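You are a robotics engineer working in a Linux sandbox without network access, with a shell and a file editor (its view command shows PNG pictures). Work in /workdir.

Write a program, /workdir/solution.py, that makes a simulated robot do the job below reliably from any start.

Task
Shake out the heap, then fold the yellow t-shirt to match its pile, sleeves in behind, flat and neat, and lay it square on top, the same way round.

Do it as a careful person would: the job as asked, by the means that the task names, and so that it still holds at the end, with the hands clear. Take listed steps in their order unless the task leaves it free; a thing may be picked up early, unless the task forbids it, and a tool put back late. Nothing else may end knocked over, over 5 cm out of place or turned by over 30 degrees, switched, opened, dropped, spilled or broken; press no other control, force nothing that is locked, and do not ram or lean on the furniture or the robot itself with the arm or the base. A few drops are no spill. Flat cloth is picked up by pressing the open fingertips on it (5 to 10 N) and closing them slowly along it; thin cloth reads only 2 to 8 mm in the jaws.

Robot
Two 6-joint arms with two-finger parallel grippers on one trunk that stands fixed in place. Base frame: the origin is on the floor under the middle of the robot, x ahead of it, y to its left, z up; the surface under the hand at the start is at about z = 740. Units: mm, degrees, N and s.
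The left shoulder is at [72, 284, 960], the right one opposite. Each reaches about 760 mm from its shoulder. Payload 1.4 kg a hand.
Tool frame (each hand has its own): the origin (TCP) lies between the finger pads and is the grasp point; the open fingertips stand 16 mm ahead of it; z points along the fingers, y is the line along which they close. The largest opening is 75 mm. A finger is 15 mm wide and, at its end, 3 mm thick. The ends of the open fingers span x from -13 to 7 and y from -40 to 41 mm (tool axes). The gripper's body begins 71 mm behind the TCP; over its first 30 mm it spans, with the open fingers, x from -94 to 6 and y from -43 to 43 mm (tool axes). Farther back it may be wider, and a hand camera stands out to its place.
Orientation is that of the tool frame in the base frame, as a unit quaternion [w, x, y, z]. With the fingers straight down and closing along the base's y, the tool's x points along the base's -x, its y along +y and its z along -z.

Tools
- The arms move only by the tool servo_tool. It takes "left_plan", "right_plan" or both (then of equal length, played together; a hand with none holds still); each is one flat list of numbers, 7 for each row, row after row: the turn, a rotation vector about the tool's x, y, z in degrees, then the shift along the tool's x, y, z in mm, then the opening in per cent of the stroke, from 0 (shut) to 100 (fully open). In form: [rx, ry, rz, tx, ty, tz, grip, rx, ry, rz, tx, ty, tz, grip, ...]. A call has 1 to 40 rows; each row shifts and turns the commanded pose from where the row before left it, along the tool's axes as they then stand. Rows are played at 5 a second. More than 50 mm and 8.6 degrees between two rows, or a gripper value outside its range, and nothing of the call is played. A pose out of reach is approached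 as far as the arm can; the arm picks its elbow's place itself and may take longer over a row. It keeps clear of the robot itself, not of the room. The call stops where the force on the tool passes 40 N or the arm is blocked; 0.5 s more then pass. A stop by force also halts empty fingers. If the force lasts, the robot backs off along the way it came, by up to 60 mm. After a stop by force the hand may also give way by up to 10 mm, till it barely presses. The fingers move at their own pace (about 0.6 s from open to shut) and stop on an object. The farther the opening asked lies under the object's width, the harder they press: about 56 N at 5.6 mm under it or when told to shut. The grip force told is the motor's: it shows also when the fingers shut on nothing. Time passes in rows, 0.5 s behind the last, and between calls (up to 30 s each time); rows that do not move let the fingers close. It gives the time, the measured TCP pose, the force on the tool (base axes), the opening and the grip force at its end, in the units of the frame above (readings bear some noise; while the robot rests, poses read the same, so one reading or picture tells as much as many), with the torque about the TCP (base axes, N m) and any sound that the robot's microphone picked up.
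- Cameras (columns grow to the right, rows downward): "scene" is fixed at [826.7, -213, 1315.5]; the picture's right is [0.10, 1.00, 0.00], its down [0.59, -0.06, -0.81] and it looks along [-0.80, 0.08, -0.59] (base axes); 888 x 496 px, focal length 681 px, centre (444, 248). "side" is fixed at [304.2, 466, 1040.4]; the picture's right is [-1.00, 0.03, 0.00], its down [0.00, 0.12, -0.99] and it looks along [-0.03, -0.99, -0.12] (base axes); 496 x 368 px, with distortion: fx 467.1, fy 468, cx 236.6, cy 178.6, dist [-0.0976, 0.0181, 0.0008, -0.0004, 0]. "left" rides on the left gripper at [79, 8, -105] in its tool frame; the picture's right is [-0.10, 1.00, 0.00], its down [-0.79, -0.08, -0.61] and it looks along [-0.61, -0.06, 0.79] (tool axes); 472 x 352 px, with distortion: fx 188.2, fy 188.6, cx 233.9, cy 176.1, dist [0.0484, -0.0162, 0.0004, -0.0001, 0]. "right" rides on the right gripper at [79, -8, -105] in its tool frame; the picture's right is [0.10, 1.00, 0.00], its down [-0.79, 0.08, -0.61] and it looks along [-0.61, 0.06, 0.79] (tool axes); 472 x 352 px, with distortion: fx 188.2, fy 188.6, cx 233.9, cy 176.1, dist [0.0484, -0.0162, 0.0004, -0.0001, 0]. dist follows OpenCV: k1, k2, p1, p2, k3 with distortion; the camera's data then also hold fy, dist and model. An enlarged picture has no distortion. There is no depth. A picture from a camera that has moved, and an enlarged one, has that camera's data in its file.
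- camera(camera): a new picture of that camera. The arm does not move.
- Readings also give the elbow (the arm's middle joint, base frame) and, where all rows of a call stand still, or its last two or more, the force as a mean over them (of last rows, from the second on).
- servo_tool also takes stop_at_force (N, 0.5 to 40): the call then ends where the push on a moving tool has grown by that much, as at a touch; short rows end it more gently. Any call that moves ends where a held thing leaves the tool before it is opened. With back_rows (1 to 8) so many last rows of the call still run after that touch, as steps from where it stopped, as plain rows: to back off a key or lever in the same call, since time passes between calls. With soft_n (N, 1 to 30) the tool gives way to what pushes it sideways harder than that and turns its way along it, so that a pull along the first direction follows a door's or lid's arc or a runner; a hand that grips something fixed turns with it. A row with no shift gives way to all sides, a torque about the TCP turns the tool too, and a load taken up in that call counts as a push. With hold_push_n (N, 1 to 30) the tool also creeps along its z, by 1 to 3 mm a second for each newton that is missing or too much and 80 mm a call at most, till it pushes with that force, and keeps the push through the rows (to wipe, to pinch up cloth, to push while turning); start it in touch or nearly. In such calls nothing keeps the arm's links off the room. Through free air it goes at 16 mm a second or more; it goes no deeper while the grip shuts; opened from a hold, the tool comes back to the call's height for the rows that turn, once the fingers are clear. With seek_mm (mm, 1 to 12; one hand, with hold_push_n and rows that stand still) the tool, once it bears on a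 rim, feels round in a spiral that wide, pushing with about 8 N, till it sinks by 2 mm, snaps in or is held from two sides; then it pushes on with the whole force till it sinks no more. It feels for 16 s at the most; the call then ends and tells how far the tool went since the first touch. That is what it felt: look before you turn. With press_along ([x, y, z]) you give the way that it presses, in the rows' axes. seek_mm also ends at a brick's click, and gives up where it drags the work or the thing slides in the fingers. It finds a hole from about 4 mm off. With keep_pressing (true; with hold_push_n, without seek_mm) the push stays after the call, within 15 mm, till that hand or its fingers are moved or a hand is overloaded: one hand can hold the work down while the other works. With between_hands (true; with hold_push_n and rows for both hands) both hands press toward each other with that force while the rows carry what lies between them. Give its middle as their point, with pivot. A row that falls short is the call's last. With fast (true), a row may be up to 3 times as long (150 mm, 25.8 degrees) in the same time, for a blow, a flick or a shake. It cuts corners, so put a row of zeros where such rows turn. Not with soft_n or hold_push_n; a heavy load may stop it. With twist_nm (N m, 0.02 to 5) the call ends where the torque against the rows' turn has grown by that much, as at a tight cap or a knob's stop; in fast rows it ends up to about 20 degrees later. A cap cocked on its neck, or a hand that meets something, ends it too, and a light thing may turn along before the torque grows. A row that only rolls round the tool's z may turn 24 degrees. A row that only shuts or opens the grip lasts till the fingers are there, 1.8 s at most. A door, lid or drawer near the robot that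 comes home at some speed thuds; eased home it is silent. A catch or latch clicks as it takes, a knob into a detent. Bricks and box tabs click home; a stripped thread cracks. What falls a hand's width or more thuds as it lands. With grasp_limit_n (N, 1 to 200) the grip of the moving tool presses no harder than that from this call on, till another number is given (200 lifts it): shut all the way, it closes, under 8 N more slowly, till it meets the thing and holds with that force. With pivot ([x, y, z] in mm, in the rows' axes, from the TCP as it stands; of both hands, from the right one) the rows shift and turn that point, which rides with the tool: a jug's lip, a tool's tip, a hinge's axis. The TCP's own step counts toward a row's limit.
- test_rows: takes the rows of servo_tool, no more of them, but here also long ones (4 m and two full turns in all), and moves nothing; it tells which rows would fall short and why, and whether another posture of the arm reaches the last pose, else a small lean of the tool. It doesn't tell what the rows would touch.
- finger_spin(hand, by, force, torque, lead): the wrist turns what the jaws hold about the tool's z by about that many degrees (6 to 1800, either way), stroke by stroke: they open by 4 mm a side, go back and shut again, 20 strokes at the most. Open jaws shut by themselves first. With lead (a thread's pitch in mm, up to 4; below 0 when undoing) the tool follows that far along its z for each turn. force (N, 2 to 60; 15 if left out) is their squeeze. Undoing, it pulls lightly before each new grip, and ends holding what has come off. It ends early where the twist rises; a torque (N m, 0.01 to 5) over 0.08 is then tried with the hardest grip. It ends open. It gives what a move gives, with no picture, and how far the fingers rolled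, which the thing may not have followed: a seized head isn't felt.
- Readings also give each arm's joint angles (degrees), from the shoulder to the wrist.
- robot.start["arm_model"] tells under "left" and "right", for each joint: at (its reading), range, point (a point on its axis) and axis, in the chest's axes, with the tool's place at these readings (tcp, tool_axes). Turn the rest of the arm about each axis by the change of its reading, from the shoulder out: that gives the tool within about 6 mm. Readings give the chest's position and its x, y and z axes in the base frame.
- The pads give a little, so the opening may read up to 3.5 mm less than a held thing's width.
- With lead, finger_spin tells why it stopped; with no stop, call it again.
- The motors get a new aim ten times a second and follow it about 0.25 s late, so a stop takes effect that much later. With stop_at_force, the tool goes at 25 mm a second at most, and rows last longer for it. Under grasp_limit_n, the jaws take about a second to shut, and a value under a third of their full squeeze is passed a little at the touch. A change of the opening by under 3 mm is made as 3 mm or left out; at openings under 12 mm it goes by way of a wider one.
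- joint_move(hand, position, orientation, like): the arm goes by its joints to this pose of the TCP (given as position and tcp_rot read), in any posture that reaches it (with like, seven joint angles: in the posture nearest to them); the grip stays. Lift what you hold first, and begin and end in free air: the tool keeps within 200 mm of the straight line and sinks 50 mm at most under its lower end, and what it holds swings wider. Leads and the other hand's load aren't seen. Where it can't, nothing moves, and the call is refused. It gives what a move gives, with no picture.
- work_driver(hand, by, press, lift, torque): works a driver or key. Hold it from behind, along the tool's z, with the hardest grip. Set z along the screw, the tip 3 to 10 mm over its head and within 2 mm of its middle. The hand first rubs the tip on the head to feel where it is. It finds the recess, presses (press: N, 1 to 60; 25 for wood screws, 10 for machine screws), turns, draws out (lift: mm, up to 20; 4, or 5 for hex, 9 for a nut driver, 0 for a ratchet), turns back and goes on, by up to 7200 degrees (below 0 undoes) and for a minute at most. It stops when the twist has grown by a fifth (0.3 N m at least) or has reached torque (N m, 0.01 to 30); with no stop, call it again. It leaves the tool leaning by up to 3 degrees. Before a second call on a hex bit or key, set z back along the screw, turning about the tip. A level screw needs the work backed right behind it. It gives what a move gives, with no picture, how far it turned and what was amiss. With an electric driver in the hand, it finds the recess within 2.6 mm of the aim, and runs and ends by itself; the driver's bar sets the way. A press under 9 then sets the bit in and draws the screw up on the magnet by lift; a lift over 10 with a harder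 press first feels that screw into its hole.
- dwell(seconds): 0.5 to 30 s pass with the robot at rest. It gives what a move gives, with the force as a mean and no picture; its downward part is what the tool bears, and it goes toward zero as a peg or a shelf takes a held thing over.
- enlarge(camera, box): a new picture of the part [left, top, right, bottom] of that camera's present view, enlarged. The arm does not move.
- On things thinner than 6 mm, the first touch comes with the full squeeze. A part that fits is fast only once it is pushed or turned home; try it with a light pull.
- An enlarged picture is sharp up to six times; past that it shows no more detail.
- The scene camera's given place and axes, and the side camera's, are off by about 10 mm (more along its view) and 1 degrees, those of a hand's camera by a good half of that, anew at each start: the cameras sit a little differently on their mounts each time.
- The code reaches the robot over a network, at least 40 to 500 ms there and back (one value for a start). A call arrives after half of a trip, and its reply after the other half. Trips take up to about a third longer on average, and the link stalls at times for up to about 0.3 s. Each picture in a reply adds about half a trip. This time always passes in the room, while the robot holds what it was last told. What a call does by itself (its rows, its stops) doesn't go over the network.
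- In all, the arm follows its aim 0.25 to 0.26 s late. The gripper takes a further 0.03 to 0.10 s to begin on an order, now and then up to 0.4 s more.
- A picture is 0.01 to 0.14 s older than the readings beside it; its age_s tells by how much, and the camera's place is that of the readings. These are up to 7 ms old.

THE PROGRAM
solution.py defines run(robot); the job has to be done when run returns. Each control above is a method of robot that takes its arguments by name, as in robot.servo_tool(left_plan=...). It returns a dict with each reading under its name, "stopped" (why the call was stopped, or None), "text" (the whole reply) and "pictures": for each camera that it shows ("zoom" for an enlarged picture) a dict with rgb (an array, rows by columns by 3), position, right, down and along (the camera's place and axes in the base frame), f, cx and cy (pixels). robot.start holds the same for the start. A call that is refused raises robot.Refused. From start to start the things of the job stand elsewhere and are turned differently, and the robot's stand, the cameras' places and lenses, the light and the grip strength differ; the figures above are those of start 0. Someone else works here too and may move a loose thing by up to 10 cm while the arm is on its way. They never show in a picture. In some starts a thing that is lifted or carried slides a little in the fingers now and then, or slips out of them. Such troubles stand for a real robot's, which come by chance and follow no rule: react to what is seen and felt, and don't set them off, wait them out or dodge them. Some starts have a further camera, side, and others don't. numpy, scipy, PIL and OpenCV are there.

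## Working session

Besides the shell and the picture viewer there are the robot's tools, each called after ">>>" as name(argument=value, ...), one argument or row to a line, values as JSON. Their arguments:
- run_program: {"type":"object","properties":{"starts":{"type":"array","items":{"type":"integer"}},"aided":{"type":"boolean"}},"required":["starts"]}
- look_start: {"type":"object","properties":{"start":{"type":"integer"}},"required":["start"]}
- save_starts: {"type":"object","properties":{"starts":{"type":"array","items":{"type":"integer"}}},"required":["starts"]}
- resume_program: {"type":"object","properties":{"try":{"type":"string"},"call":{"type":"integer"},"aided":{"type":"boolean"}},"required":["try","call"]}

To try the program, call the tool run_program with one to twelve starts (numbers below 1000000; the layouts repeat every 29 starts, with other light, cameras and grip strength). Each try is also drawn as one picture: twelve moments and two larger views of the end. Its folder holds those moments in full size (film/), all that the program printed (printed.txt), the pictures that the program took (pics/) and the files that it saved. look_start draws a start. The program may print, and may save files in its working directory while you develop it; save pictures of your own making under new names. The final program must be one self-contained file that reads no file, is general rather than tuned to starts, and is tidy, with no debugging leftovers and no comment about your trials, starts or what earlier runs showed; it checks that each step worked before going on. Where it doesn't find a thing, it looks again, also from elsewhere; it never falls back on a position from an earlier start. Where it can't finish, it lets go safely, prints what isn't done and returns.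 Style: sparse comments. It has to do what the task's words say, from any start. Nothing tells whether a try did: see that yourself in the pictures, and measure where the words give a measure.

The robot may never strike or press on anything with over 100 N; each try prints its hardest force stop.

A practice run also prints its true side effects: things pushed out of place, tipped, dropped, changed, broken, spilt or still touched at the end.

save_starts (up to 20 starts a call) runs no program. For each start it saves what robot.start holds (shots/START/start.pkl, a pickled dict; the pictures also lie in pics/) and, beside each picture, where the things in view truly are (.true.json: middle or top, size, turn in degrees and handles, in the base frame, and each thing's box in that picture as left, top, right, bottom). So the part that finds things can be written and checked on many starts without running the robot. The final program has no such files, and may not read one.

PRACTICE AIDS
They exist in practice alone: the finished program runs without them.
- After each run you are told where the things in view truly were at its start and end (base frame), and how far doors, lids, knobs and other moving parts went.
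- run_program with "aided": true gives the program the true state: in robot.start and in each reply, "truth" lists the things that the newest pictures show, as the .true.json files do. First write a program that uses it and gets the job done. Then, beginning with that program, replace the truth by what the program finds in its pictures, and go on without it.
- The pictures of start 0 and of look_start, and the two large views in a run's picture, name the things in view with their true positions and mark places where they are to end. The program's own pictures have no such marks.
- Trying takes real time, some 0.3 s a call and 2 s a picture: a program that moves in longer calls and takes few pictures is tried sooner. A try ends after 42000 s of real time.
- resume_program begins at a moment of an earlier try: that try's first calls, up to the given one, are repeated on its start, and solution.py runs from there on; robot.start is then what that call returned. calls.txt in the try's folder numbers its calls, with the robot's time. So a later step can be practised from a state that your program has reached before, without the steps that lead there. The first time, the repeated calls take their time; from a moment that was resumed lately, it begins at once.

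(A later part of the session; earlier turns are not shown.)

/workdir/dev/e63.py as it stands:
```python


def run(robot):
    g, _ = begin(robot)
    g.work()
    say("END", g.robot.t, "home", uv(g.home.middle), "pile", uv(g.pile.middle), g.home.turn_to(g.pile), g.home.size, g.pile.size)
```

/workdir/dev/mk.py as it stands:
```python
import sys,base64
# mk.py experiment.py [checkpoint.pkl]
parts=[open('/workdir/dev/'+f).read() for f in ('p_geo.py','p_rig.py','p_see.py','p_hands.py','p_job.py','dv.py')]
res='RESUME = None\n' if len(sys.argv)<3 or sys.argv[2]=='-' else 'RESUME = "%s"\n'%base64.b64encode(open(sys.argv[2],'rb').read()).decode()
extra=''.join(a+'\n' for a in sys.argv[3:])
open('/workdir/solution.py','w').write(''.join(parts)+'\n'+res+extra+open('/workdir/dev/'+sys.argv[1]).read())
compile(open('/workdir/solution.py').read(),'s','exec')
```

```bash
cd /workdir/dev; cat p_rig.py
```

```text
# ---------------------------------------------------------------- moving

BULK = np.array([[82.0, 0, -121], [9, -30, -87], [9, 30, -87], [-80, -30, -90], [-80, 30, -90]])
LEANS = np.array([1.5 * k * sign for k in range(70) for sign in (1, -1)])
BEAM = 175.0
SPHERES = np.array([[-41.0, 0, -140], [-41, 0, -105], [0, 0, -55], [0, 0, -12], [75, 0, -121], [30, 0, -121]])
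RADII = np.r_[63, 63, 92, [63.0] * 21, 58, 58, 32, 24, 30, 28]


def reachable(hand, p, R, front=None):
    """Whether the arm takes these poses with its camera and body clear of the table and of the beam that bears the arms."""
    parts = np.asarray(p)[..., None, :] + BULK @ np.swapaxes(R, -1, -2)
    clear = parts[..., 2] > min(TABLE, np.min(p[..., 2])) + 18
    if front is not None:
        clear |= parts[..., :2] @ front[:2] < front[2] - 35
    clear &= (parts[..., 0] > BEAM) | (parts[..., 2] > 930)
    return (slack(hand, p, R) >= 3) & clear.all(-1)


def lean_for(hand, p, stance, front):
    """The stance, leaning as nearly as it does, in which the arm reaches p; None if there is none."""
    leans = np.clip(stance[0] + LEANS, -50, 100)
    for most in (108, 90):
        side, roll = np.clip(stance[1:], [-75, -most], [75, most])
        good = reachable(hand, p, axes_of(hand, p, (leans, side, roll)), front)
        if good.any():
            return np.array([leans[good.argmax()], side, roll])


def within_reach(hand, p, stance, front):
    """The nearest pose that the arm reaches: first by leaning the tool, then by falling short."""
    p = np.array(p, float)
    for _ in range(80):
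        found = lean_for(hand, p, stance, front)
        if found is not None:
            return p, found
        out = p - BASE[hand]
        p = p + 4 * (X if p[0] < BEAM + 40 else unit(out) * np.sign(400 - np.linalg.norm(out)))
    raise Failed("a pose lies out of reach")


def skeleton(hand, p, R):
    """The middles of spheres that cover the arm and the hand."""
    q = inverse(hand, p, R)[0]
    M = rot(UP, q[0])
    joints = [BASE[hand] - 70 * UP, BASE[hand] + 20 * M[:, 0]]
    for angle, link in zip(q[1:4], LINKS):
        M = M @ rot(Y, angle)
        joints.append(joints[-1] + M @ link)
    return np.vstack([*np.linspace(joints[:-1], joints[1:], 6), p + SPHERES @ R.T])


def clearance(arms, overlap=0):
    """The gap between two skeletons; the hands are slimmer than their spheres, which may overlap."""
    gaps = cdist(*arms) - RADII - RADII[:, None]
    gaps[-len(SPHERES):, -len(SPHERES):] += overlap
    return gaps.min()


def beam_gap(arm):
    gaps = np.hypot(*np.maximum(arm[:, ::2] - [BEAM - 5, 840], 0).T) - RADII
    return gaps[arm[:, 0] > 100].min()


def gap(poses):
    return clearance([skeleton(h, *poses[h]) for h in BASE], 18)


def polar(hand, head, radius, z):
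    return np.r_[BASE[hand][:2] + radius * toward(head), z]


class Rig:
    def __init__(self, robot):
        self.robot, self.last = robot, robot.start
        self.cal = {h: Calibration(h) for h in BASE}
        self.front = None
        self.command = {h: self.reading(h) for h in BASE}
        self.grip = {h: min(100.0, robot.start[h + "_opening"] / 0.75) for h in BASE}

    def reading(self, hand):
        w, x, y, z = self.last[hand + "_tcp_rot"]
        R = Rotation.from_quat([x, y, z, w]).as_matrix()
        return self.last[hand + "_position"] + R @ TCP_TO_TIP, R

    def position(self, hand):
        return self.cal[hand].true_pose(*self.reading(hand))[0]

    def target(self, hand):
        p, R = self.cal[hand].true_pose(*self.command[hand])
        return p, stance_of(hand, p, R)

    def lag(self, hand):
        return self.position(hand) - self.target(hand)[0]

    def force(self, hand):
        return np.array(self.last[hand + "_ft_force"], float)

    def opening(self, hand):
        return self.last[hand + "_opening"]

    def plan(self, paths, speed, turn):
        """Pose and grip of each hand, step by step. A path's points are (position, stance, grip); None keeps the one before."""
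        now, steps = {h: np.r_[(*self.target(h), self.grip[h])] for h in paths}, []
        for points in zip(*paths.values()):
            ends = {}
            for h, (p, stance, grip, *_) in zip(paths, points):
                p, stance = within_reach(h, now[h][:3] if p is None else p, now[h][3:6] if stance is None else stance, self.front)
                ends[h] = np.r_[p, stance, now[h][6] if grip is None else grip]
            count = max([1, *points[0][3:]] + [np.linalg.norm((ends[h] - now[h])[:3]) / speed for h in paths]
                        + [(np.linalg.norm((ends[h] - now[h])[3:6])) / turn for h in paths])
            for k in np.linspace(0, 1, int(np.ceil(count - 0.05)) + 1)[1:]:
                steps.append(self.step({h: now[h] + k * (ends[h] - now[h]) for h in paths}))
            now = ends
        return steps

    def step(self, states):
        """Poses and grips for one step; the left hand leans farther where it has to duck under the right arm."""
        options = []
        for duck in (0, 5, 10, 17, 25, 35):
            options.append({})
            for h, state in states.items():
                p, stance = within_reach(h, state[:3], state[3:6] + duck * X * (h == "left"), self.front)
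                options[-1][h] = self.cal[h].read_pose(p, axes_of(h, p, stance)), state[6]
            if self.gap_at(options[-1]) > 16:
                return options[-1]
        best = max(options, key=self.gap_at)
        if self.gap_at(best) < min(-4, gap(self.command) - 5):
            raise Stopped("the arms would come too close")
        return best

    def gap_at(self, step):
        return gap({**self.command, **{h: pose for h, (pose, _) in step.items()}})

    def rows(self, steps):
        """The steps split as finely as the robot asks, and the servo rows for as many as one call takes."""
        now, fine, rows = dict(self.command), [], {h: [] for h in steps[0]}
        for step in steps:
            moves = {h: (p - now[h][0], rotvec(now[h][1].T @ R)) for h, ((p, R), _) in step.items()}
            parts = 1 + int(np.max(np.linalg.norm(list(moves.values()), axis=2) / [140, 25]))
            for _ in range(parts):
                for h, move in moves.items():
                    (p, R), (shift, spin) = now[h], np.divide(move, parts)
                    rows[h].append([*spin, *(R.T @ shift + TCP_TO_TIP - turned(spin) @ TCP_TO_TIP), step[h][1]])
                    now[h] = p + shift, R @ turned(spin)
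                fine.append({h: (now[h], step[h][1]) for h in step})
        return fine, {h + "_plan": np.ravel(r[:40]).tolist() for h, r in rows.items()}

    def room(self, **paths):
        """The least gap between the arms on the way."""
        try:
            return min(map(self.gap_at, self.plan(paths, 55.0, 12.0)))
        except Failed:
            return -np.inf

    def possible(self, **paths):
        try:
            return "fall short" not in self.robot.test_rows(**self.rows(self.plan(paths, 110.0, 24.0))[1])["text"]
        except (Failed, self.robot.Refused):
            return False

    def go(self, speed=60.0, turn=12.0, guard=None, **paths):
        """Moves one or both hands; raises Stopped if the motion is cut short."""
        steps = self.plan(paths, speed, turn)
        while steps:
            steps, plans = self.rows(steps)
            rows = np.reshape(list(plans.values()), (-1, 7))
            fast = np.linalg.norm(rows[:, :3], axis=1).max() > 8.5 or np.linalg.norm(rows[:, 3:6], axis=1).max() > 49
            self.last = self.robot.servo_tool(fast=bool(fast), **plans, **({"stop_at_force": guard} if guard else {}))
            short = re.search(r"as far as the arm can: row (\d+).*short by ([\d.]+) mm", self.last["text"])
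            done = min(int(short.group(1)) if short else 40, len(steps))
            for h, (pose, grip) in steps[done - 1].items():
                self.command[h], self.grip[h] = pose, grip
            if why := self.last["stopped"]:
                for h in paths:
                    self.grip[h] = 0.0 if self.opening(h) < 12 else min(100.0, self.opening(h) / 0.75)
                    self.settle(h)
                raise Stopped(why)
            for h in re.findall(r"(left|right) hand out of reach", self.last["text"]):
                self.settle(h)
            if short and float(short.group(2)) > 20:
                raise Stopped("a pose was out of reach")
            steps = steps[done:]

    def settle(self, hand):
        """Commands the pose in which the hand stands, since after a motion was cut short the command is not known."""
        self.command[hand] = self.reading(hand)
        with suppress(self.robot.Refused):
            self.last = self.robot.joint_move(hand=hand, position=self.last[hand + "_position"], orientation=self.last[hand + "_tcp_rot"],
                                              like=self.last[hand + "_joint angles"])

    def view(self, hand):
        return self.cal[hand].correct(View(self.robot.camera(camera=hand)["pictures"][hand], hand))

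    def look(self, hand, p, stance):
        self.go(**{hand: [(p, stance, 100), (None, None, None)]})
        return self.view(hand)

    def park(self, hand):
        self.go(**{hand: [(PARKED[hand], (10, 0, 0), 100)]})

    def calibrate(self):
        self.park("left")
        views = [self.look("right", polar("right", *pose[:3]), pose[3:]) for pose in SURVEY["right"]]
        self.park("right")
        views += [self.look("left", polar("left", *pose[:3]), pose[3:]) for pose in SURVEY["left"]]
        self.park("left")
        self.fit = calibrate(self.cal, views)
        return views


PARKED = {"left": np.array([310.0, 290.0, 985.0]), "right": np.array([280.0, -400.0, 995.0])}
# heading, radius, height; lean, side lean, roll
SURVEY = {
    "right": [(-30, 230, 985, 0, 0, 0), (-25, 330, 995, 5, 15, -50), (-22, 465, 955, 10, 20, -95), (-8, 545, 935, 25, 0, -60),
              (5, 570, 965, 35, -15, 0), (22, 485, 985, 22, -15, 50), (25, 365, 995, 10, -25, 95), (10, 265, 1025, 10, 0, 45),
              (0, 310, 1125, 32, 0, 0), (15, 175, 965, 15, 20, -20), (-15, 205, 925, 10, -20, 25), (0, 325, 925, -15, 0, 0)],
    "left": [(-45, 385, 985, 15, 0, 0), (-42, 525, 965, 25, -20, 60), (-48, 590, 965, 35, -10, 100), (-55, 610, 950, 40, 10, 10),
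             (-62, 550, 975, 28, 20, -50), (-62, 445, 1035, 25, 10, -95), (-55, 410, 1115, 38, -15, -20), (-52, 485, 895, 15, 0, 25)],
}
```

```bash
cd /workdir/dev; cat p_geo.py
```

```text
import copy
import itertools
import re
from collections import namedtuple
from contextlib import suppress

import cv2
import numpy as np
from scipy import ndimage
from scipy.optimize import least_squares, minimize
from scipy.spatial.distance import cdist
from scipy.spatial.transform import Rotation

TABLE = 740.0
X, Y, UP = np.eye(3)
BASE = {"left": np.array([60.0, 300.0, 960.0]), "right": np.array([60.0, -300.0, 960.0])}
UPPER, FORE, ELBOW_KINK = 264.0, 252.2, 13.76
LINKS = np.array([[0, 0, UPPER], [-60.0, 0, 245.0], [0, 0, 74.0]])
# A hand's position is the point between its fingertips; all offsets are in tool axes.
TCP_TO_TIP = np.array([-3.0, 0.0, 16.0])
WRIST_TO_TIP = np.array([41.0, 0.0, 182.4])
FINGERTIPS = np.array([[7.3, -40.0, 0.0], [7.3, 40.0, 0.0]])


class Failed(Exception):
    pass


class Stopped(Failed):
    pass


class OutOfReach(Failed):
    pass


# ---------------------------------------------------------------- geometry

def unit(v):
    v = np.asarray(v, float)
    return v / (np.linalg.norm(v) + 1e-12)


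def rot(axis, deg):
    if np.ndim(deg):
        return turned(np.outer(deg, unit(axis)))
    return cv2.Rodrigues(unit(axis) * np.radians(deg))[0]


def rotvec(R):
    return np.degrees(Rotation.from_matrix(R).as_rotvec())


def turned(deg):
    return Rotation.from_rotvec(np.radians(deg)).as_matrix()


def heading(v):
    return np.degrees(np.arctan2(v[1], v[0]))


def toward(deg):
    return np.array([np.cos(np.radians(deg)), np.sin(np.radians(deg))])


def wrap(deg, period=360.0):
    return (deg + period / 2) % period - period / 2


def left_of(v):
    return np.array([-v[1], v[0]])


def at(xy, height=0.0):
    return np.array([xy[0], xy[1], TABLE + height])


def radial(hand, p):
    return heading(np.asarray(p[:2]) - BASE[hand][:2])


def axes_of(hand, p, stance):
    """Tool axes for a stance: (lean outward from straight down, lean sideways, roll)."""
    lean, side, roll = stance
    return rot(UP, radial(hand, p)) @ rot(Y, 180 - lean) @ rot(X, -side) @ rot(UP, roll)


def stance_of(hand, p, R):
    M = rot(UP, -radial(hand, p)) @ R
    lean = np.degrees(np.arctan2(M[0, 2], -M[2, 2]))
    return np.array([lean, np.degrees(np.arcsin(np.clip(M[1, 2], -1, 1))), np.degrees(np.arctan2(M[1, 0], M[1, 1]))])


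def forward(hand, q):
    R = rot(UP, q[0])
    p = BASE[hand] + R @ [20.0, 0, 0]
    for angle, link in zip(q[1:4], LINKS):
        R = R @ rot(Y, angle)
        p = p + R @ link
    R = R @ rot(X, -q[4]) @ rot(UP, q[5])
    return p + R @ WRIST_TO_TIP, R


def inverse(hand, p, R):
    """Joint angles for a pose (or many), and by how many mm the arm could still stretch."""
    wx, wy, wz = (p - R @ WRIST_TO_TIP - BASE[hand]).T
    base = np.arctan2(wy, wx)
    x, y, up = np.moveaxis(R, (-2, -1), (0, 1))
    out, across = x * np.cos(base) + y * np.sin(base), y * np.cos(base) - x * np.sin(base)
    pitch = np.arctan2(out[2], up[2]) % (2 * np.pi)
    r = np.hypot(wx, wy) - 20 - 74 * np.sin(pitch)
    h = wz - 74 * np.cos(pitch)
    d = np.hypot(r, h)
    bend = np.arccos(np.clip((d * d - UPPER ** 2 - FORE ** 2) / (2 * UPPER * FORE), -1, 1))
    shoulder = np.arctan2(r, h) - np.arctan2(FORE * np.sin(bend), UPPER + FORE * np.cos(bend))
    elbow = bend + np.radians(ELBOW_KINK)
    unrolled = out * np.cos(pitch) - up * np.sin(pitch)
    wrist = pitch - shoulder - elbow, np.arcsin(np.clip(across[2], -1, 1)), np.arctan2(-unrolled[1], unrolled[0])
    return np.degrees([base, shoulder, elbow, *wrist]), UPPER + FORE - d


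def slack(hand, p, R):
    """Margin to the nearest limit of reach or of a joint; negative when out of reach."""
    q, spare = inverse(hand, p, R)
    return np.min([0.7 * spare, 118 - q[1], q[1] + 55, 155 - q[2], 88 - abs(q[3]), 88 - abs(q[4]), 116 - abs(q[5])], axis=0)


# ---------------------------------------------------------------- cameras

def orthonormal(M):
    u, _, vt = np.linalg.svd(M)
    return u @ vt


def nominal_mount(hand):
    s = 1.0 if hand == "left" else -1.0
    axes = np.array([[-0.0995 * s, 0.995, 0.0], [-0.787, -0.079 * s, -0.612], [-0.609, -0.061 * s, 0.791]])
    return np.array([82.0, 7.5 * s, -121.0]), orthonormal(axes.T)


class View:
    def __init__(self, picture, hand):
        self.hand = hand
        self.rgb = np.ascontiguousarray(picture["rgb"])
        self.K = np.array([[picture["f"], 0, picture["cx"]], [0, picture.get("fy", picture["f"]), picture["cy"]], [0, 0, 1.0]])
        self.dist = np.zeros(5) if picture.get("dist") is None else np.asarray(picture["dist"], float)
        self.p = np.asarray(picture["position"], float)
        self.R = orthonormal(np.column_stack([picture["right"], picture["down"], picture["along"]]))
        place, axes = nominal_mount(hand)
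        tool = self.R @ axes.T
        self.q = inverse(hand, self.p - tool @ place, tool)[0]

    def project(self, points):
        c = (np.asarray(points, float) - self.p) @ self.R
        z = np.maximum(c[..., 2], 1e-6)
        x, y = c[..., 0] / z, c[..., 1] / z
        r2 = x * x + y * y
        k1, k2, p1, p2 = self.dist[:4]
        s = 1 + k1 * r2 + k2 * r2 * r2
        u = self.K[0, 0] * (x * s + 2 * p1 * x * y + p2 * (r2 + 2 * x * x)) + self.K[0, 2]
        v = self.K[1, 1] * (y * s + p1 * (r2 + 2 * y * y) + 2 * p2 * x * y) + self.K[1, 2]
        return np.where((r2 < 2.6)[..., None], np.stack([u, v], -1), -1000.0)

    def bearings(self, pixels):
        xy = cv2.undistortPoints(np.asarray(pixels, float).reshape(-1, 1, 2), self.K, self.dist).reshape(-1, 2)
        b = np.column_stack([xy, np.ones(len(xy))])
        return b / np.linalg.norm(b, axis=1, keepdims=True)

    def on_plane(self, pixels, height=0.0):
        rays = self.bearings(pixels) @ self.R.T if len(pixels) else np.zeros((0, 3))
        return self.p[:2] + rays[:, :2] * ((TABLE + height - self.p[2]) / np.minimum(rays[:, 2:], -1e-3))


class Calibration:
    """Joint offsets, sag under gravity and the camera's seat, found from the hand's own pictures."""

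    SPREAD = np.r_[1.5, 0.03, 0.8, 1.8, 1.5, 3.5, [7.0] * 3, [0.4] * 3, 0.02, [0.15] * 3]
    MEAN = np.r_[np.zeros(14), 0.6, -0.55]

    def __init__(self, hand):
        self.hand = hand
        self.x = self.MEAN.copy()
        self.clear = self.colour = None

    def error(self, q):
        s, e, w, yaw = np.radians(q[1:5])
        hand = np.sin(s + e + w) * np.cos(yaw)
        fore = np.sin(s + e - 0.24) + 0.4 * hand
        load = np.array([np.sin(s) + 0.7 * fore, fore, hand, -np.cos(s + e + w) * np.sin(yaw)])
        return self.x[:6] + np.r_[0.0, self.x[12:] * load, 0.0]

    def true_pose(self, p, R):
        q = inverse(self.hand, p, R)[0]
        return forward(self.hand, q + self.error(q))

    def read_pose(self, p, R):
        q = inverse(self.hand, p, R)[0]
        return forward(self.hand, q - self.error(q))

    def mount(self):
        place, axes = nominal_mount(self.hand)
        return place + self.x[6:9], turned(self.x[9:12]) @ axes

    def correct(self, view):
        p, R = forward(self.hand, view.q + self.error(view.q))
        place, axes = self.mount()
        view.p, view.R, view.clear, view.colour = p + R @ place, R @ axes, self.clear, self.colour
        return view


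def calibrate(cals, views):
    """Fits both arms at once so that their pictures agree; the right arm's base defines the frame."""
    tips = {}
    for hand, cal in cals.items():
        own = [v for v in views if v.hand == hand]
        gripper = gripper_mask(own)
        cal.clear = ndimage.binary_erosion(~gripper, iterations=4)
        cal.colour = table_colour(own, cal.clear)
        tips[hand] = own[0].bearings(fingertips(gripper))
    i, j, a, b = matches(views, cals)

    def residuals(x):
        rest = [x[len(x) // 2] * 50]
        for (hand, cal), part in zip(cals.items(), np.split(x, 2)):
            cal.x = part
            place, axes = cal.mount()
            rest += [*np.cross(FINGERTIPS - place, tips[hand] @ axes.T).ravel() * 3, *(part - cal.MEAN) / cal.SPREAD * 3]
        for v in views:
            cals[v.hand].correct(v)
        P, R = np.array([v.p for v in views]), np.array([v.R for v in views])
        ra, rb = np.einsum("nij,nj->ni", R[i], a), np.einsum("nij,nj->ni", R[j], b)
        na, nb = np.cross(P[i] - P[j], ra), np.cross(P[i] - P[j], rb)
        return 190 * np.sum(na * rb, 1) / np.sqrt(np.sum(na * na + nb * nb, 1) + 1), rest

    x = np.tile(Calibration.MEAN, 2)
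    for scale in (4.0, 1.5, 0.7):
        def robust(x):
            off, rest = residuals(x)
            return np.r_[np.sign(off) * scale * np.sqrt(np.log1p((off / scale) ** 2)), rest]
        x = least_squares(robust, x, x_scale=np.tile(Calibration.SPREAD, 2), max_nfev=8).x
    return np.percentile(np.abs(residuals(x)[0]), 40)


def gripper_mask(views):
    """The hand's own parts: what is dark in all the views and joins the lower edge, but not the upper third."""
    light = np.percentile([cv2.GaussianBlur(v.rgb, (3, 3), 0).max(2) for v in views], 85, axis=0)
    h, w = light.shape
    own, room = np.percentile(light[-h // 4:, w // 3:-w // 3], 35), np.percentile(light[:h // 3], 30)
    for share in (0.48, 0.4, 0.32, 0.24, 0.16):
        labels, _ = ndimage.label(light < own + share * (room - own))
        mask = ndimage.binary_fill_holes(labels == np.bincount(labels[-h // 5:, w // 3:-w // 3].ravel())[1:].argmax() + 1)
        if not mask[:h // 3].any():
            apart = np.abs(np.diff(fingertips(mask), axis=0))[0]
            if 0.42 < apart[0] / views[0].K[0, 0] < 0.75 and 0.03 < apart[1] / apart[0] < 0.15:
                return mask
    raise Failed("a hand camera does not show its fingers")


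def fingertips(gripper):
    top = np.where(gripper.any(0), gripper.argmax(0), len(gripper))
    middle = int(np.mean(np.nonzero(top < top.min() + 60)))
    tips = []
    for side in (np.arange(middle), np.arange(middle, len(top))):
        row = top[side].min()
        tips.append([side[top[side] <= row + 2].mean(), row - 1.0])
    return np.array(tips)


def matches(views, cals):
    sift = cv2.SIFT_create(1200, contrastThreshold=0.008)
    found = []
    for v in views:
        points, d = sift.detectAndCompute(cv2.cvtColor(v.rgb, cv2.COLOR_RGB2GRAY), cals[v.hand].clear.astype(np.uint8))
        found.append((v.bearings(np.array([k.pt for k in points]) - 0.25), np.sqrt(d / d.sum(1, keepdims=True))))
    pairs = []
    for i, (bi, di) in enumerate(found):
        for j, (bj, dj) in enumerate(found[:i]):
            m = np.array([(a.queryIdx, a.trainIdx) for a, b in cv2.BFMatcher().knnMatch(di, dj, k=2) if a.distance < 0.78 * b.distance])
            if len(m) < 12:
                continue
            a, b = bi[m[:, 0]], bj[m[:, 1]]
            _, good = cv2.findEssentialMat(a[:, :2] / a[:, 2:], b[:, :2] / b[:, 2:], np.eye(3), cv2.RANSAC, 0.999, 1 / 190)
            if good is not None and good.sum() >= 10:
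                keep = np.nonzero(good.ravel())[0]
                keep = keep[::1 + len(keep) // 50]
                pairs += [(i, j, a[k], b[k]) for k in keep]
    if len(pairs) < 100:
        raise Failed("too few landmarks to calibrate the hand camera")
    return [np.array(column) for column in zip(*pairs)]
```

```bash
cd /workdir/dev; python3 mk.py e63.py; cat all.sh; time ./all.sh > /tmp/all.out 2>&1; tail -5 /tmp/all.out; grep -l "CLOSE\|GAVE\|FAILED" /tmp/fake*/log.txt; grep -c END /tmp/fake*/log.txt | grep -v ":1"
```

```text
#!/bin/bash
cd /workdir/dev; for s in ${@:-$(seq 0 28)}; do echo $s; done | xargs -P2 -I{} sh -c 'python3 fake.py {} 2>&1 | tail -2 | cut -c1-230'
start 24 ['END 317.99999999999983 home [474. 602.] pile [462. 610.] -2.2906112670898438 [181. 197.] [152. 179.]'] pushes 4 slides 1
start 25 ['END 353.9999999999998 home [474. 602.] pile [462. 610.] -2.2906112670898438 [181. 197.] [152. 179.]'] pushes 4 slides 1
start 26 ['END 349.59999999999985 home [474. 602.] pile [470. 614.] 0.0 [181. 197.] [151. 180.]'] pushes 4 slides 1
start 27 ['END 347.9999999999997 home [446. 577.] pile [442. 589.] 0.3871307373047159 [171. 200.] [151. 178.]'] pushes 4 slides 1
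start 28 ['END 311.19999999999976 home [488. 516.] pile [478. 524.] -3.0543861389160156 [176. 195.] [150. 180.]'] pushes 4 slides 1
/tmp/fake/log.txt:0
/tmp/fakeX/log.txt:0
real	3m21.924s
user	6m5.487s
sys	0m19.258s
```

```bash
cd /workdir/dev; cat judge.py; python3 judge.py '077_start*'; cat fake.py | head -150
```

```text
import sys,glob,pickle,numpy as np
np.set_printoptions(precision=0,suppress=True,linewidth=200)
for g in sys.argv[1:]:
  for r in sorted(glob.glob('/workdir/runs/'+g),key=lambda d:int(d.split('start')[1])):
    fs=sorted(glob.glob(r+'/v*.pkl'))
    if not fs: continue
    d=pickle.load(open(fs[-1],'rb')); t,p=d['truth']['yellow t-shirt'],d['pile']
    if t['centre'][2]<785: print(r[14:],'not stacked'); continue
    a=np.radians(p['yaw']+90); k=np.array([np.cos(a),np.sin(a)]); M=np.array([[-k[1],k[0]],k])
    loc=lambda q:(np.array(q)[...,:2]-p['centre'][:2])@M.T
    C=loc(t['corners']); C=C[np.argsort(np.arctan2(C[:,1],C[:,0]))]
    lo,hi=C.min(0),C.max(0)
    print(r[14:].ljust(12),'size',hi-lo-[180,199],'edges out',np.r_[-lo[0]-90,hi[0]-90,-lo[1]-99.5,hi[1]-99.5],'corners in',(np.abs(C)-[90,99.5]).ravel(),'mid',loc(t['centre']),'neck',loc(t['neck']),t['neck'][2]-781,'top',t['top_z']-781,t['lies_open'])
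077_start51  size [5. 6.] edges out [ 6. -1.  9. -2.] corners in [-10.   9.  -1. -19. -25.  -2.   6. -37.] mid [ -6. -12.] neck [-26.  86.] 2.0 top 35.0 0.29
077_start52  size [ 10. -10.] edges out [ 10.   0.  -1. -10.] corners in [ -1.  -1.   0. -10.  -6. -10.  10. -47.] mid [  1. -15.] neck [-16.  85.] 9.0 top 34.0 0.3
077_start53  size [ 10. -19.] edges out [ -9.  20.   4. -24.] corners in [ -9.  -9.  11.   4.  20. -36. -24. -24.] mid [ 17. -19.] neck [10. 83.] 6.0 top 35.0 0.3
077_start54 not stacked
077_start56  size [  1. -17.] edges out [  8.  -7. -10.  -7.] corners in [  8. -10.  -7. -11. -11.  -7.   8. -44.] mid [ -2. -12.] neck [-24.  82.] 8.0 top 36.0 0.3
077_start58  size [ 0. -3.] edges out [ 10. -10.   6.  -8.] corners in [ 10.   6. -10.  -6. -33.  -8.  -9. -19.] mid [-11. -21.] neck [-23.  79.] 9.0 top 37.0 0.3
077_start59  size [ -3. -25.] edges out [  0.  -4.   2. -27.] corners in [  0.  -6.  -5.   2.  -4. -37.  -6. -27.] mid [  0. -18.] neck [-5. 82.] 2.0 top 34.0 0.28
077_start74  size [  6. -10.] edges out [ 18. -12. -16.   7.] corners in [  3. -16. -12. -39. -24.   7.  18. -15.] mid [-9.  9.] neck [-31. 108.] -2.0 top 38.0 0.29
077_start75  size [ 20. -23.] edges out [  6.  14.  -0. -22.] corners in [  6. -17.   0.  -0.  14. -22.  -2. -30.] mid [  4. -11.] neck [-8. 83.] 7.0 top 32.0 0.31
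077_start77  size [ 8. -2.] edges out [-15.  23. -11.   9.] corners in [-15. -27.  23. -11.  14.  -3. -53.   9.] mid [24. -6.] neck [33. 72.] 9.0 top 37.0 0.31
077_start78  size [ -3. -16.] edges out [  3.  -5.  -7. -10.] corners in [ -4. -12.  -5.  -7. -15. -10.   3. -31.] mid [  1. -10.] neck [-1. 83.] 3.0 top 38.0 0.29
077_start79  size [ -1. -17.] edges out [ -7.   6.   1. -19.] corners in [-10.  -8. -12.   1.   6. -19.  -7. -42.] mid [  5. -15.] neck [-1. 75.] 8.0 top 38.0 0.28
# kinematic dry run of solution.py: catches coding errors and unreachable rows
import sys,pickle,os,numpy as np,importlib.util,glob,json
D='/tmp/fake'+sys.argv[1]; os.makedirs(D,exist_ok=True); os.chdir(D)
spec=importlib.util.spec_from_file_location('sol','/workdir/solution.py'); S=importlib.util.module_from_spec(spec); spec.loader.exec_module(S)
from scipy.spatial.transform import Rotation as Rot
class Refused(Exception): pass
class Fake:
    Refused=Refused
    def __init__(s,n):
        s.start=pickle.load(open('/workdir/shots/%d/start.pkl'%n,'rb'))
        th={}
        for f in glob.glob('/workdir/shots/%d/pics/*.true.json'%n):
            for t in json.load(open(f))['things']: th[t['name']+str(t['centre'])]=t
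        s.start['truth']=list(th.values())
        s.t=s.start['time']; s.pose={}; s.grip={}
        for h in('left','right'):
            w,x,y,z=s.start[h+'_tcp_rot']; s.pose[h]=(np.array(s.start[h+'_position'],float),Rot.from_quat([x,y,z,w]).as_matrix()); s.grip[h]=100
        W.setup(n,s.start['truth'])
    def reply(s):
        r=dict(time=s.t,stopped=None,text='',truth=s.start['truth'])
        for h,(p,R) in s.pose.items():
            r[h+'_position']=list(p+[0,0,max(0,W.floor(p+R@S.TCP_TO_TIP)-(p+R@S.TCP_TO_TIP)[2])]); r[h+'_tcp_rot']=list(np.roll(Rot.from_matrix(R).as_quat(),1)); r[h+'_ft_force']=[0,0,max(0,756-p[2])]; r[h+'_opening']=max(3,s.grip[h]*.75)
        if W.limit:
            a,b=[np.array(r[h+'_position'])+s.pose[h][1]@S.TCP_TO_TIP for h in S.BASE]; over=max(0,np.linalg.norm(b-a)-W.limit)/2*S.unit(b-a)
            r['left_position']=list(r['left_position']+over); r['right_position']=list(r['right_position']-over)
        return r
    def servo_tool(s,fast=False,**kw):
        for h in s.pose:
            if h+'_plan' in kw:
                rows=np.array(kw[h+'_plan']).reshape(-1,7); assert len(rows)<=40
                p,R=s.pose[h]
                for r in rows:
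                    assert np.linalg.norm(r[:3])<(25.8 if fast else 8.6) and np.linalg.norm(r[3:6])<(150 if fast else 50) and 0<=r[6]<=100,r
                    p=p+R@r[3:6]; R=R@Rot.from_rotvec(np.radians(r[:3])).as_matrix()
                    if S.slack(h,p+R@S.TCP_TO_TIP,R)<-2: print('unreachable',h,p,S.inverse(h,p,R))
                s.pose[h]=p,R; s.grip[h]=r[6]
        s.t+=len(rows)*.2+.6
        return s.reply()
    def joint_move(s,**kw): return s.reply()
    def test_rows(s,**kw): return dict(text='every row is in reach')
    def dwell(s,seconds): s.t+=seconds; return s.reply()
    def camera(s,camera):
        pic=dict(s.start['pictures'][camera])
        if camera in s.pose:
            p,R=s.pose[camera]; place,axes=S.nominal_mount(camera); A=R@axes
            pic.update(position=p+R@(place+S.TCP_TO_TIP),right=A[:,0],down=A[:,1],along=A[:,2]); pic['rgb']=W.render(pic,camera)
        return dict(pictures={camera:pic},truth=s.start['truth'])
    def enlarge(s,camera,box):
        r=s.camera(camera); return dict(pictures={'zoom':r['pictures'][camera]})

class World:
    limit=0
    def setup(w,n,truth):
        w.du,w.dv=S.STAND[n]; w.A=n in (0,6,7,9,10,11,14,15,16,18,19,21,22,23,25,26,27)
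        t=max([t for t in truth if 'folded' in t['name']] or [pickle.load(open('/workdir/dev/piles.pkl','rb')).get(n) or dict(centre=[*S.T(470,600),770],yaw=-135)],key=lambda t:t['centre'][2])
        w.pile=S.Shape(t['centre'][:2],S.toward(t['yaw']+90))
        w.state='heap'; w.shape=S.Shape(S.T(112+w.du,455+w.dv),(1,0)); w.cut=[230,230]; w.cor=[0,0]; w.up=False
    def floor(w,p):
        return 772 if (abs(w.pile.local(p[:2]))<(62,78)).all() else 742
    def render(w,pic,hand):
        v=S.View(pic,hand); h,wd=352,472
        px=np.mgrid[0:h:2,0:wd:2][::-1].reshape(2,-1).T+.5
        P=v.on_plane(px,0); u,vv=(P[:,0]+P[:,1])/2**.5-w.du,(P[:,0]-P[:,1])/2**.5-w.dv
        im=np.tile([170,130,100],(len(P),1)); im[vv>870]=200
        im[(vv>350)&(vv<870)&(u<610)&(u>-450)]=(105,138,123)
        im[(np.hypot(u+190,vv-470)<35)|((u<-170)&(vv>530)&(vv<830))]=(170,130,100)
        Y=(200,190,130)
        def flower(x,y):
            im[np.hypot(x,y)<19]=(210,70,50); im[np.hypot(abs(x)-36,y-10)<13]=(110,105,170)
        x,y=w.shape.local(v.on_plane(px,4)).T
        if w.state=='heap':
            im[np.hypot(x,y)<85]=Y
            if not w.A: im[np.hypot(x+40,y+40)<12]=(210,70,50)
        elif w.state=='long': im[np.hypot(x*3,y)<190]=Y
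        elif w.state=='pack':
            im[(abs(x)<97)&(y>0)&(y<195)]=Y; flower(x,y-80)
        elif w.state in('flat','flop'):
            m=S.sample(w.shape.area(),v.on_plane(px,4))>.5
            m&=(x<w.cut[0])&(-x<w.cut[1])&(x<140+w.cor[0]*(170-y)+(y<170)*99)&(-x<140+w.cor[1]*(170-y)+(y<170)*99)
            if w.state=='flop': m&=y>110
            im[m]=Y
            if w.up: flower(x,y-135)
        for z in (0,20,41):
            x,y=w.pile.local(v.on_plane(px,z)).T; im[(abs(x)<80)&(abs(y)<95)]=Y
        flower(x,15-y)
        return S.cv2.resize(im.reshape(h//2,wd//2,3).astype(np.uint8),(wd,h))
W=World()
def after(name,f,before=None):
    old=getattr(S.Job,name)
    def new(g,*a,**k):
        if before: before(g,*a)
        r=old(g,*a,**k); f(g,r,*a); return r
    setattr(S.Job,name,new)
def lane(g,r,*a): W.lane=[(r[k]['left'][0]+r[k]['right'][0])[:2]/2 for k in (0,-1)]
def laid(g,r,*a):
    start,end=W.lane; way=S.unit(end-start); W.limit=0
    if W.state=='heap': W.state,W.up,W.shape='flop',W.A,S.Shape(end+way*110,-way)
    else: W.state,W.up,W.shape='flat',False,S.Shape(end-way*378,way)
def hold(g,*a): W.limit=420 if W.state=='heap' else 262
def cut(g,r,shape,sign,xy,*a):
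    k=int(sign*shape.across@W.shape.across<0)
    if shape.local(xy)[1]>250: W.cor[k]=.27
    else: W.cut[k]=90
def twisted(g,r,*a): W.A=False
def slid(g,r,start,goal,closing,turn,*a):
    R=S.rot(S.UP,turn)[:2,:2]
    W.shape=S.Shape(goal+R@(W.shape.neck-start),R@W.shape.down)
def halved(g,r,*a): W.state,W.shape='pack',S.Shape(W.shape.place((0,390)),-W.shape.down)
def drawn(g,r,start,goal,*a): W.pile=S.Shape(W.pile.neck+goal-start,W.pile.down)
def onto(g,r,*a): W.state='gone'
def shunted(g,r,points,most):
    z,c,_,_=S.pushed(S.as_complex(W.pile.neck),S.as_complex(W.pile.down),(160,190),*W.push); W.pile=S.Shape(S.as_point(z),S.as_point(c))
oldbest=S.best_push
def best(pile,*a):
    W.push=oldbest(pile,*a); return W.push
S.best_push=best
for n,f in dict(lane=lane,fold_edge=cut,slide=slid,fold_in_half=halved,draw=drawn,draw_onto=onto,shunt=shunted).items(): after(n,f)
after('shake_and_lay',laid,hold)
def swap(g,*a): W.A=False; W.state='long'; W.shape=S.Shape(g.spot(150,70),g.along)
def swapped(g,*a): W.state='heap'
after('change_hands',swapped,swap)
def _cal(c,v):
    for k in c.values(): k.clear=np.ones((352,472),bool); k.colour=np.log(np.array([109/142,142/127.]))
    for w in v: c[w.hand].correct(w)
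    return 0.0
S.calibrate=_cal
f=Fake(int(sys.argv[1])); S.run(f)
L=open('log.txt').read().split('\n')
print('start',sys.argv[1],[l.strip() for l in L if 'FAILED' in l or 'GAVE' in l or 'END' in l], 'pushes',sum(' push ' in l for l in L),'slides',sum('slid ' in l for l in L))
```

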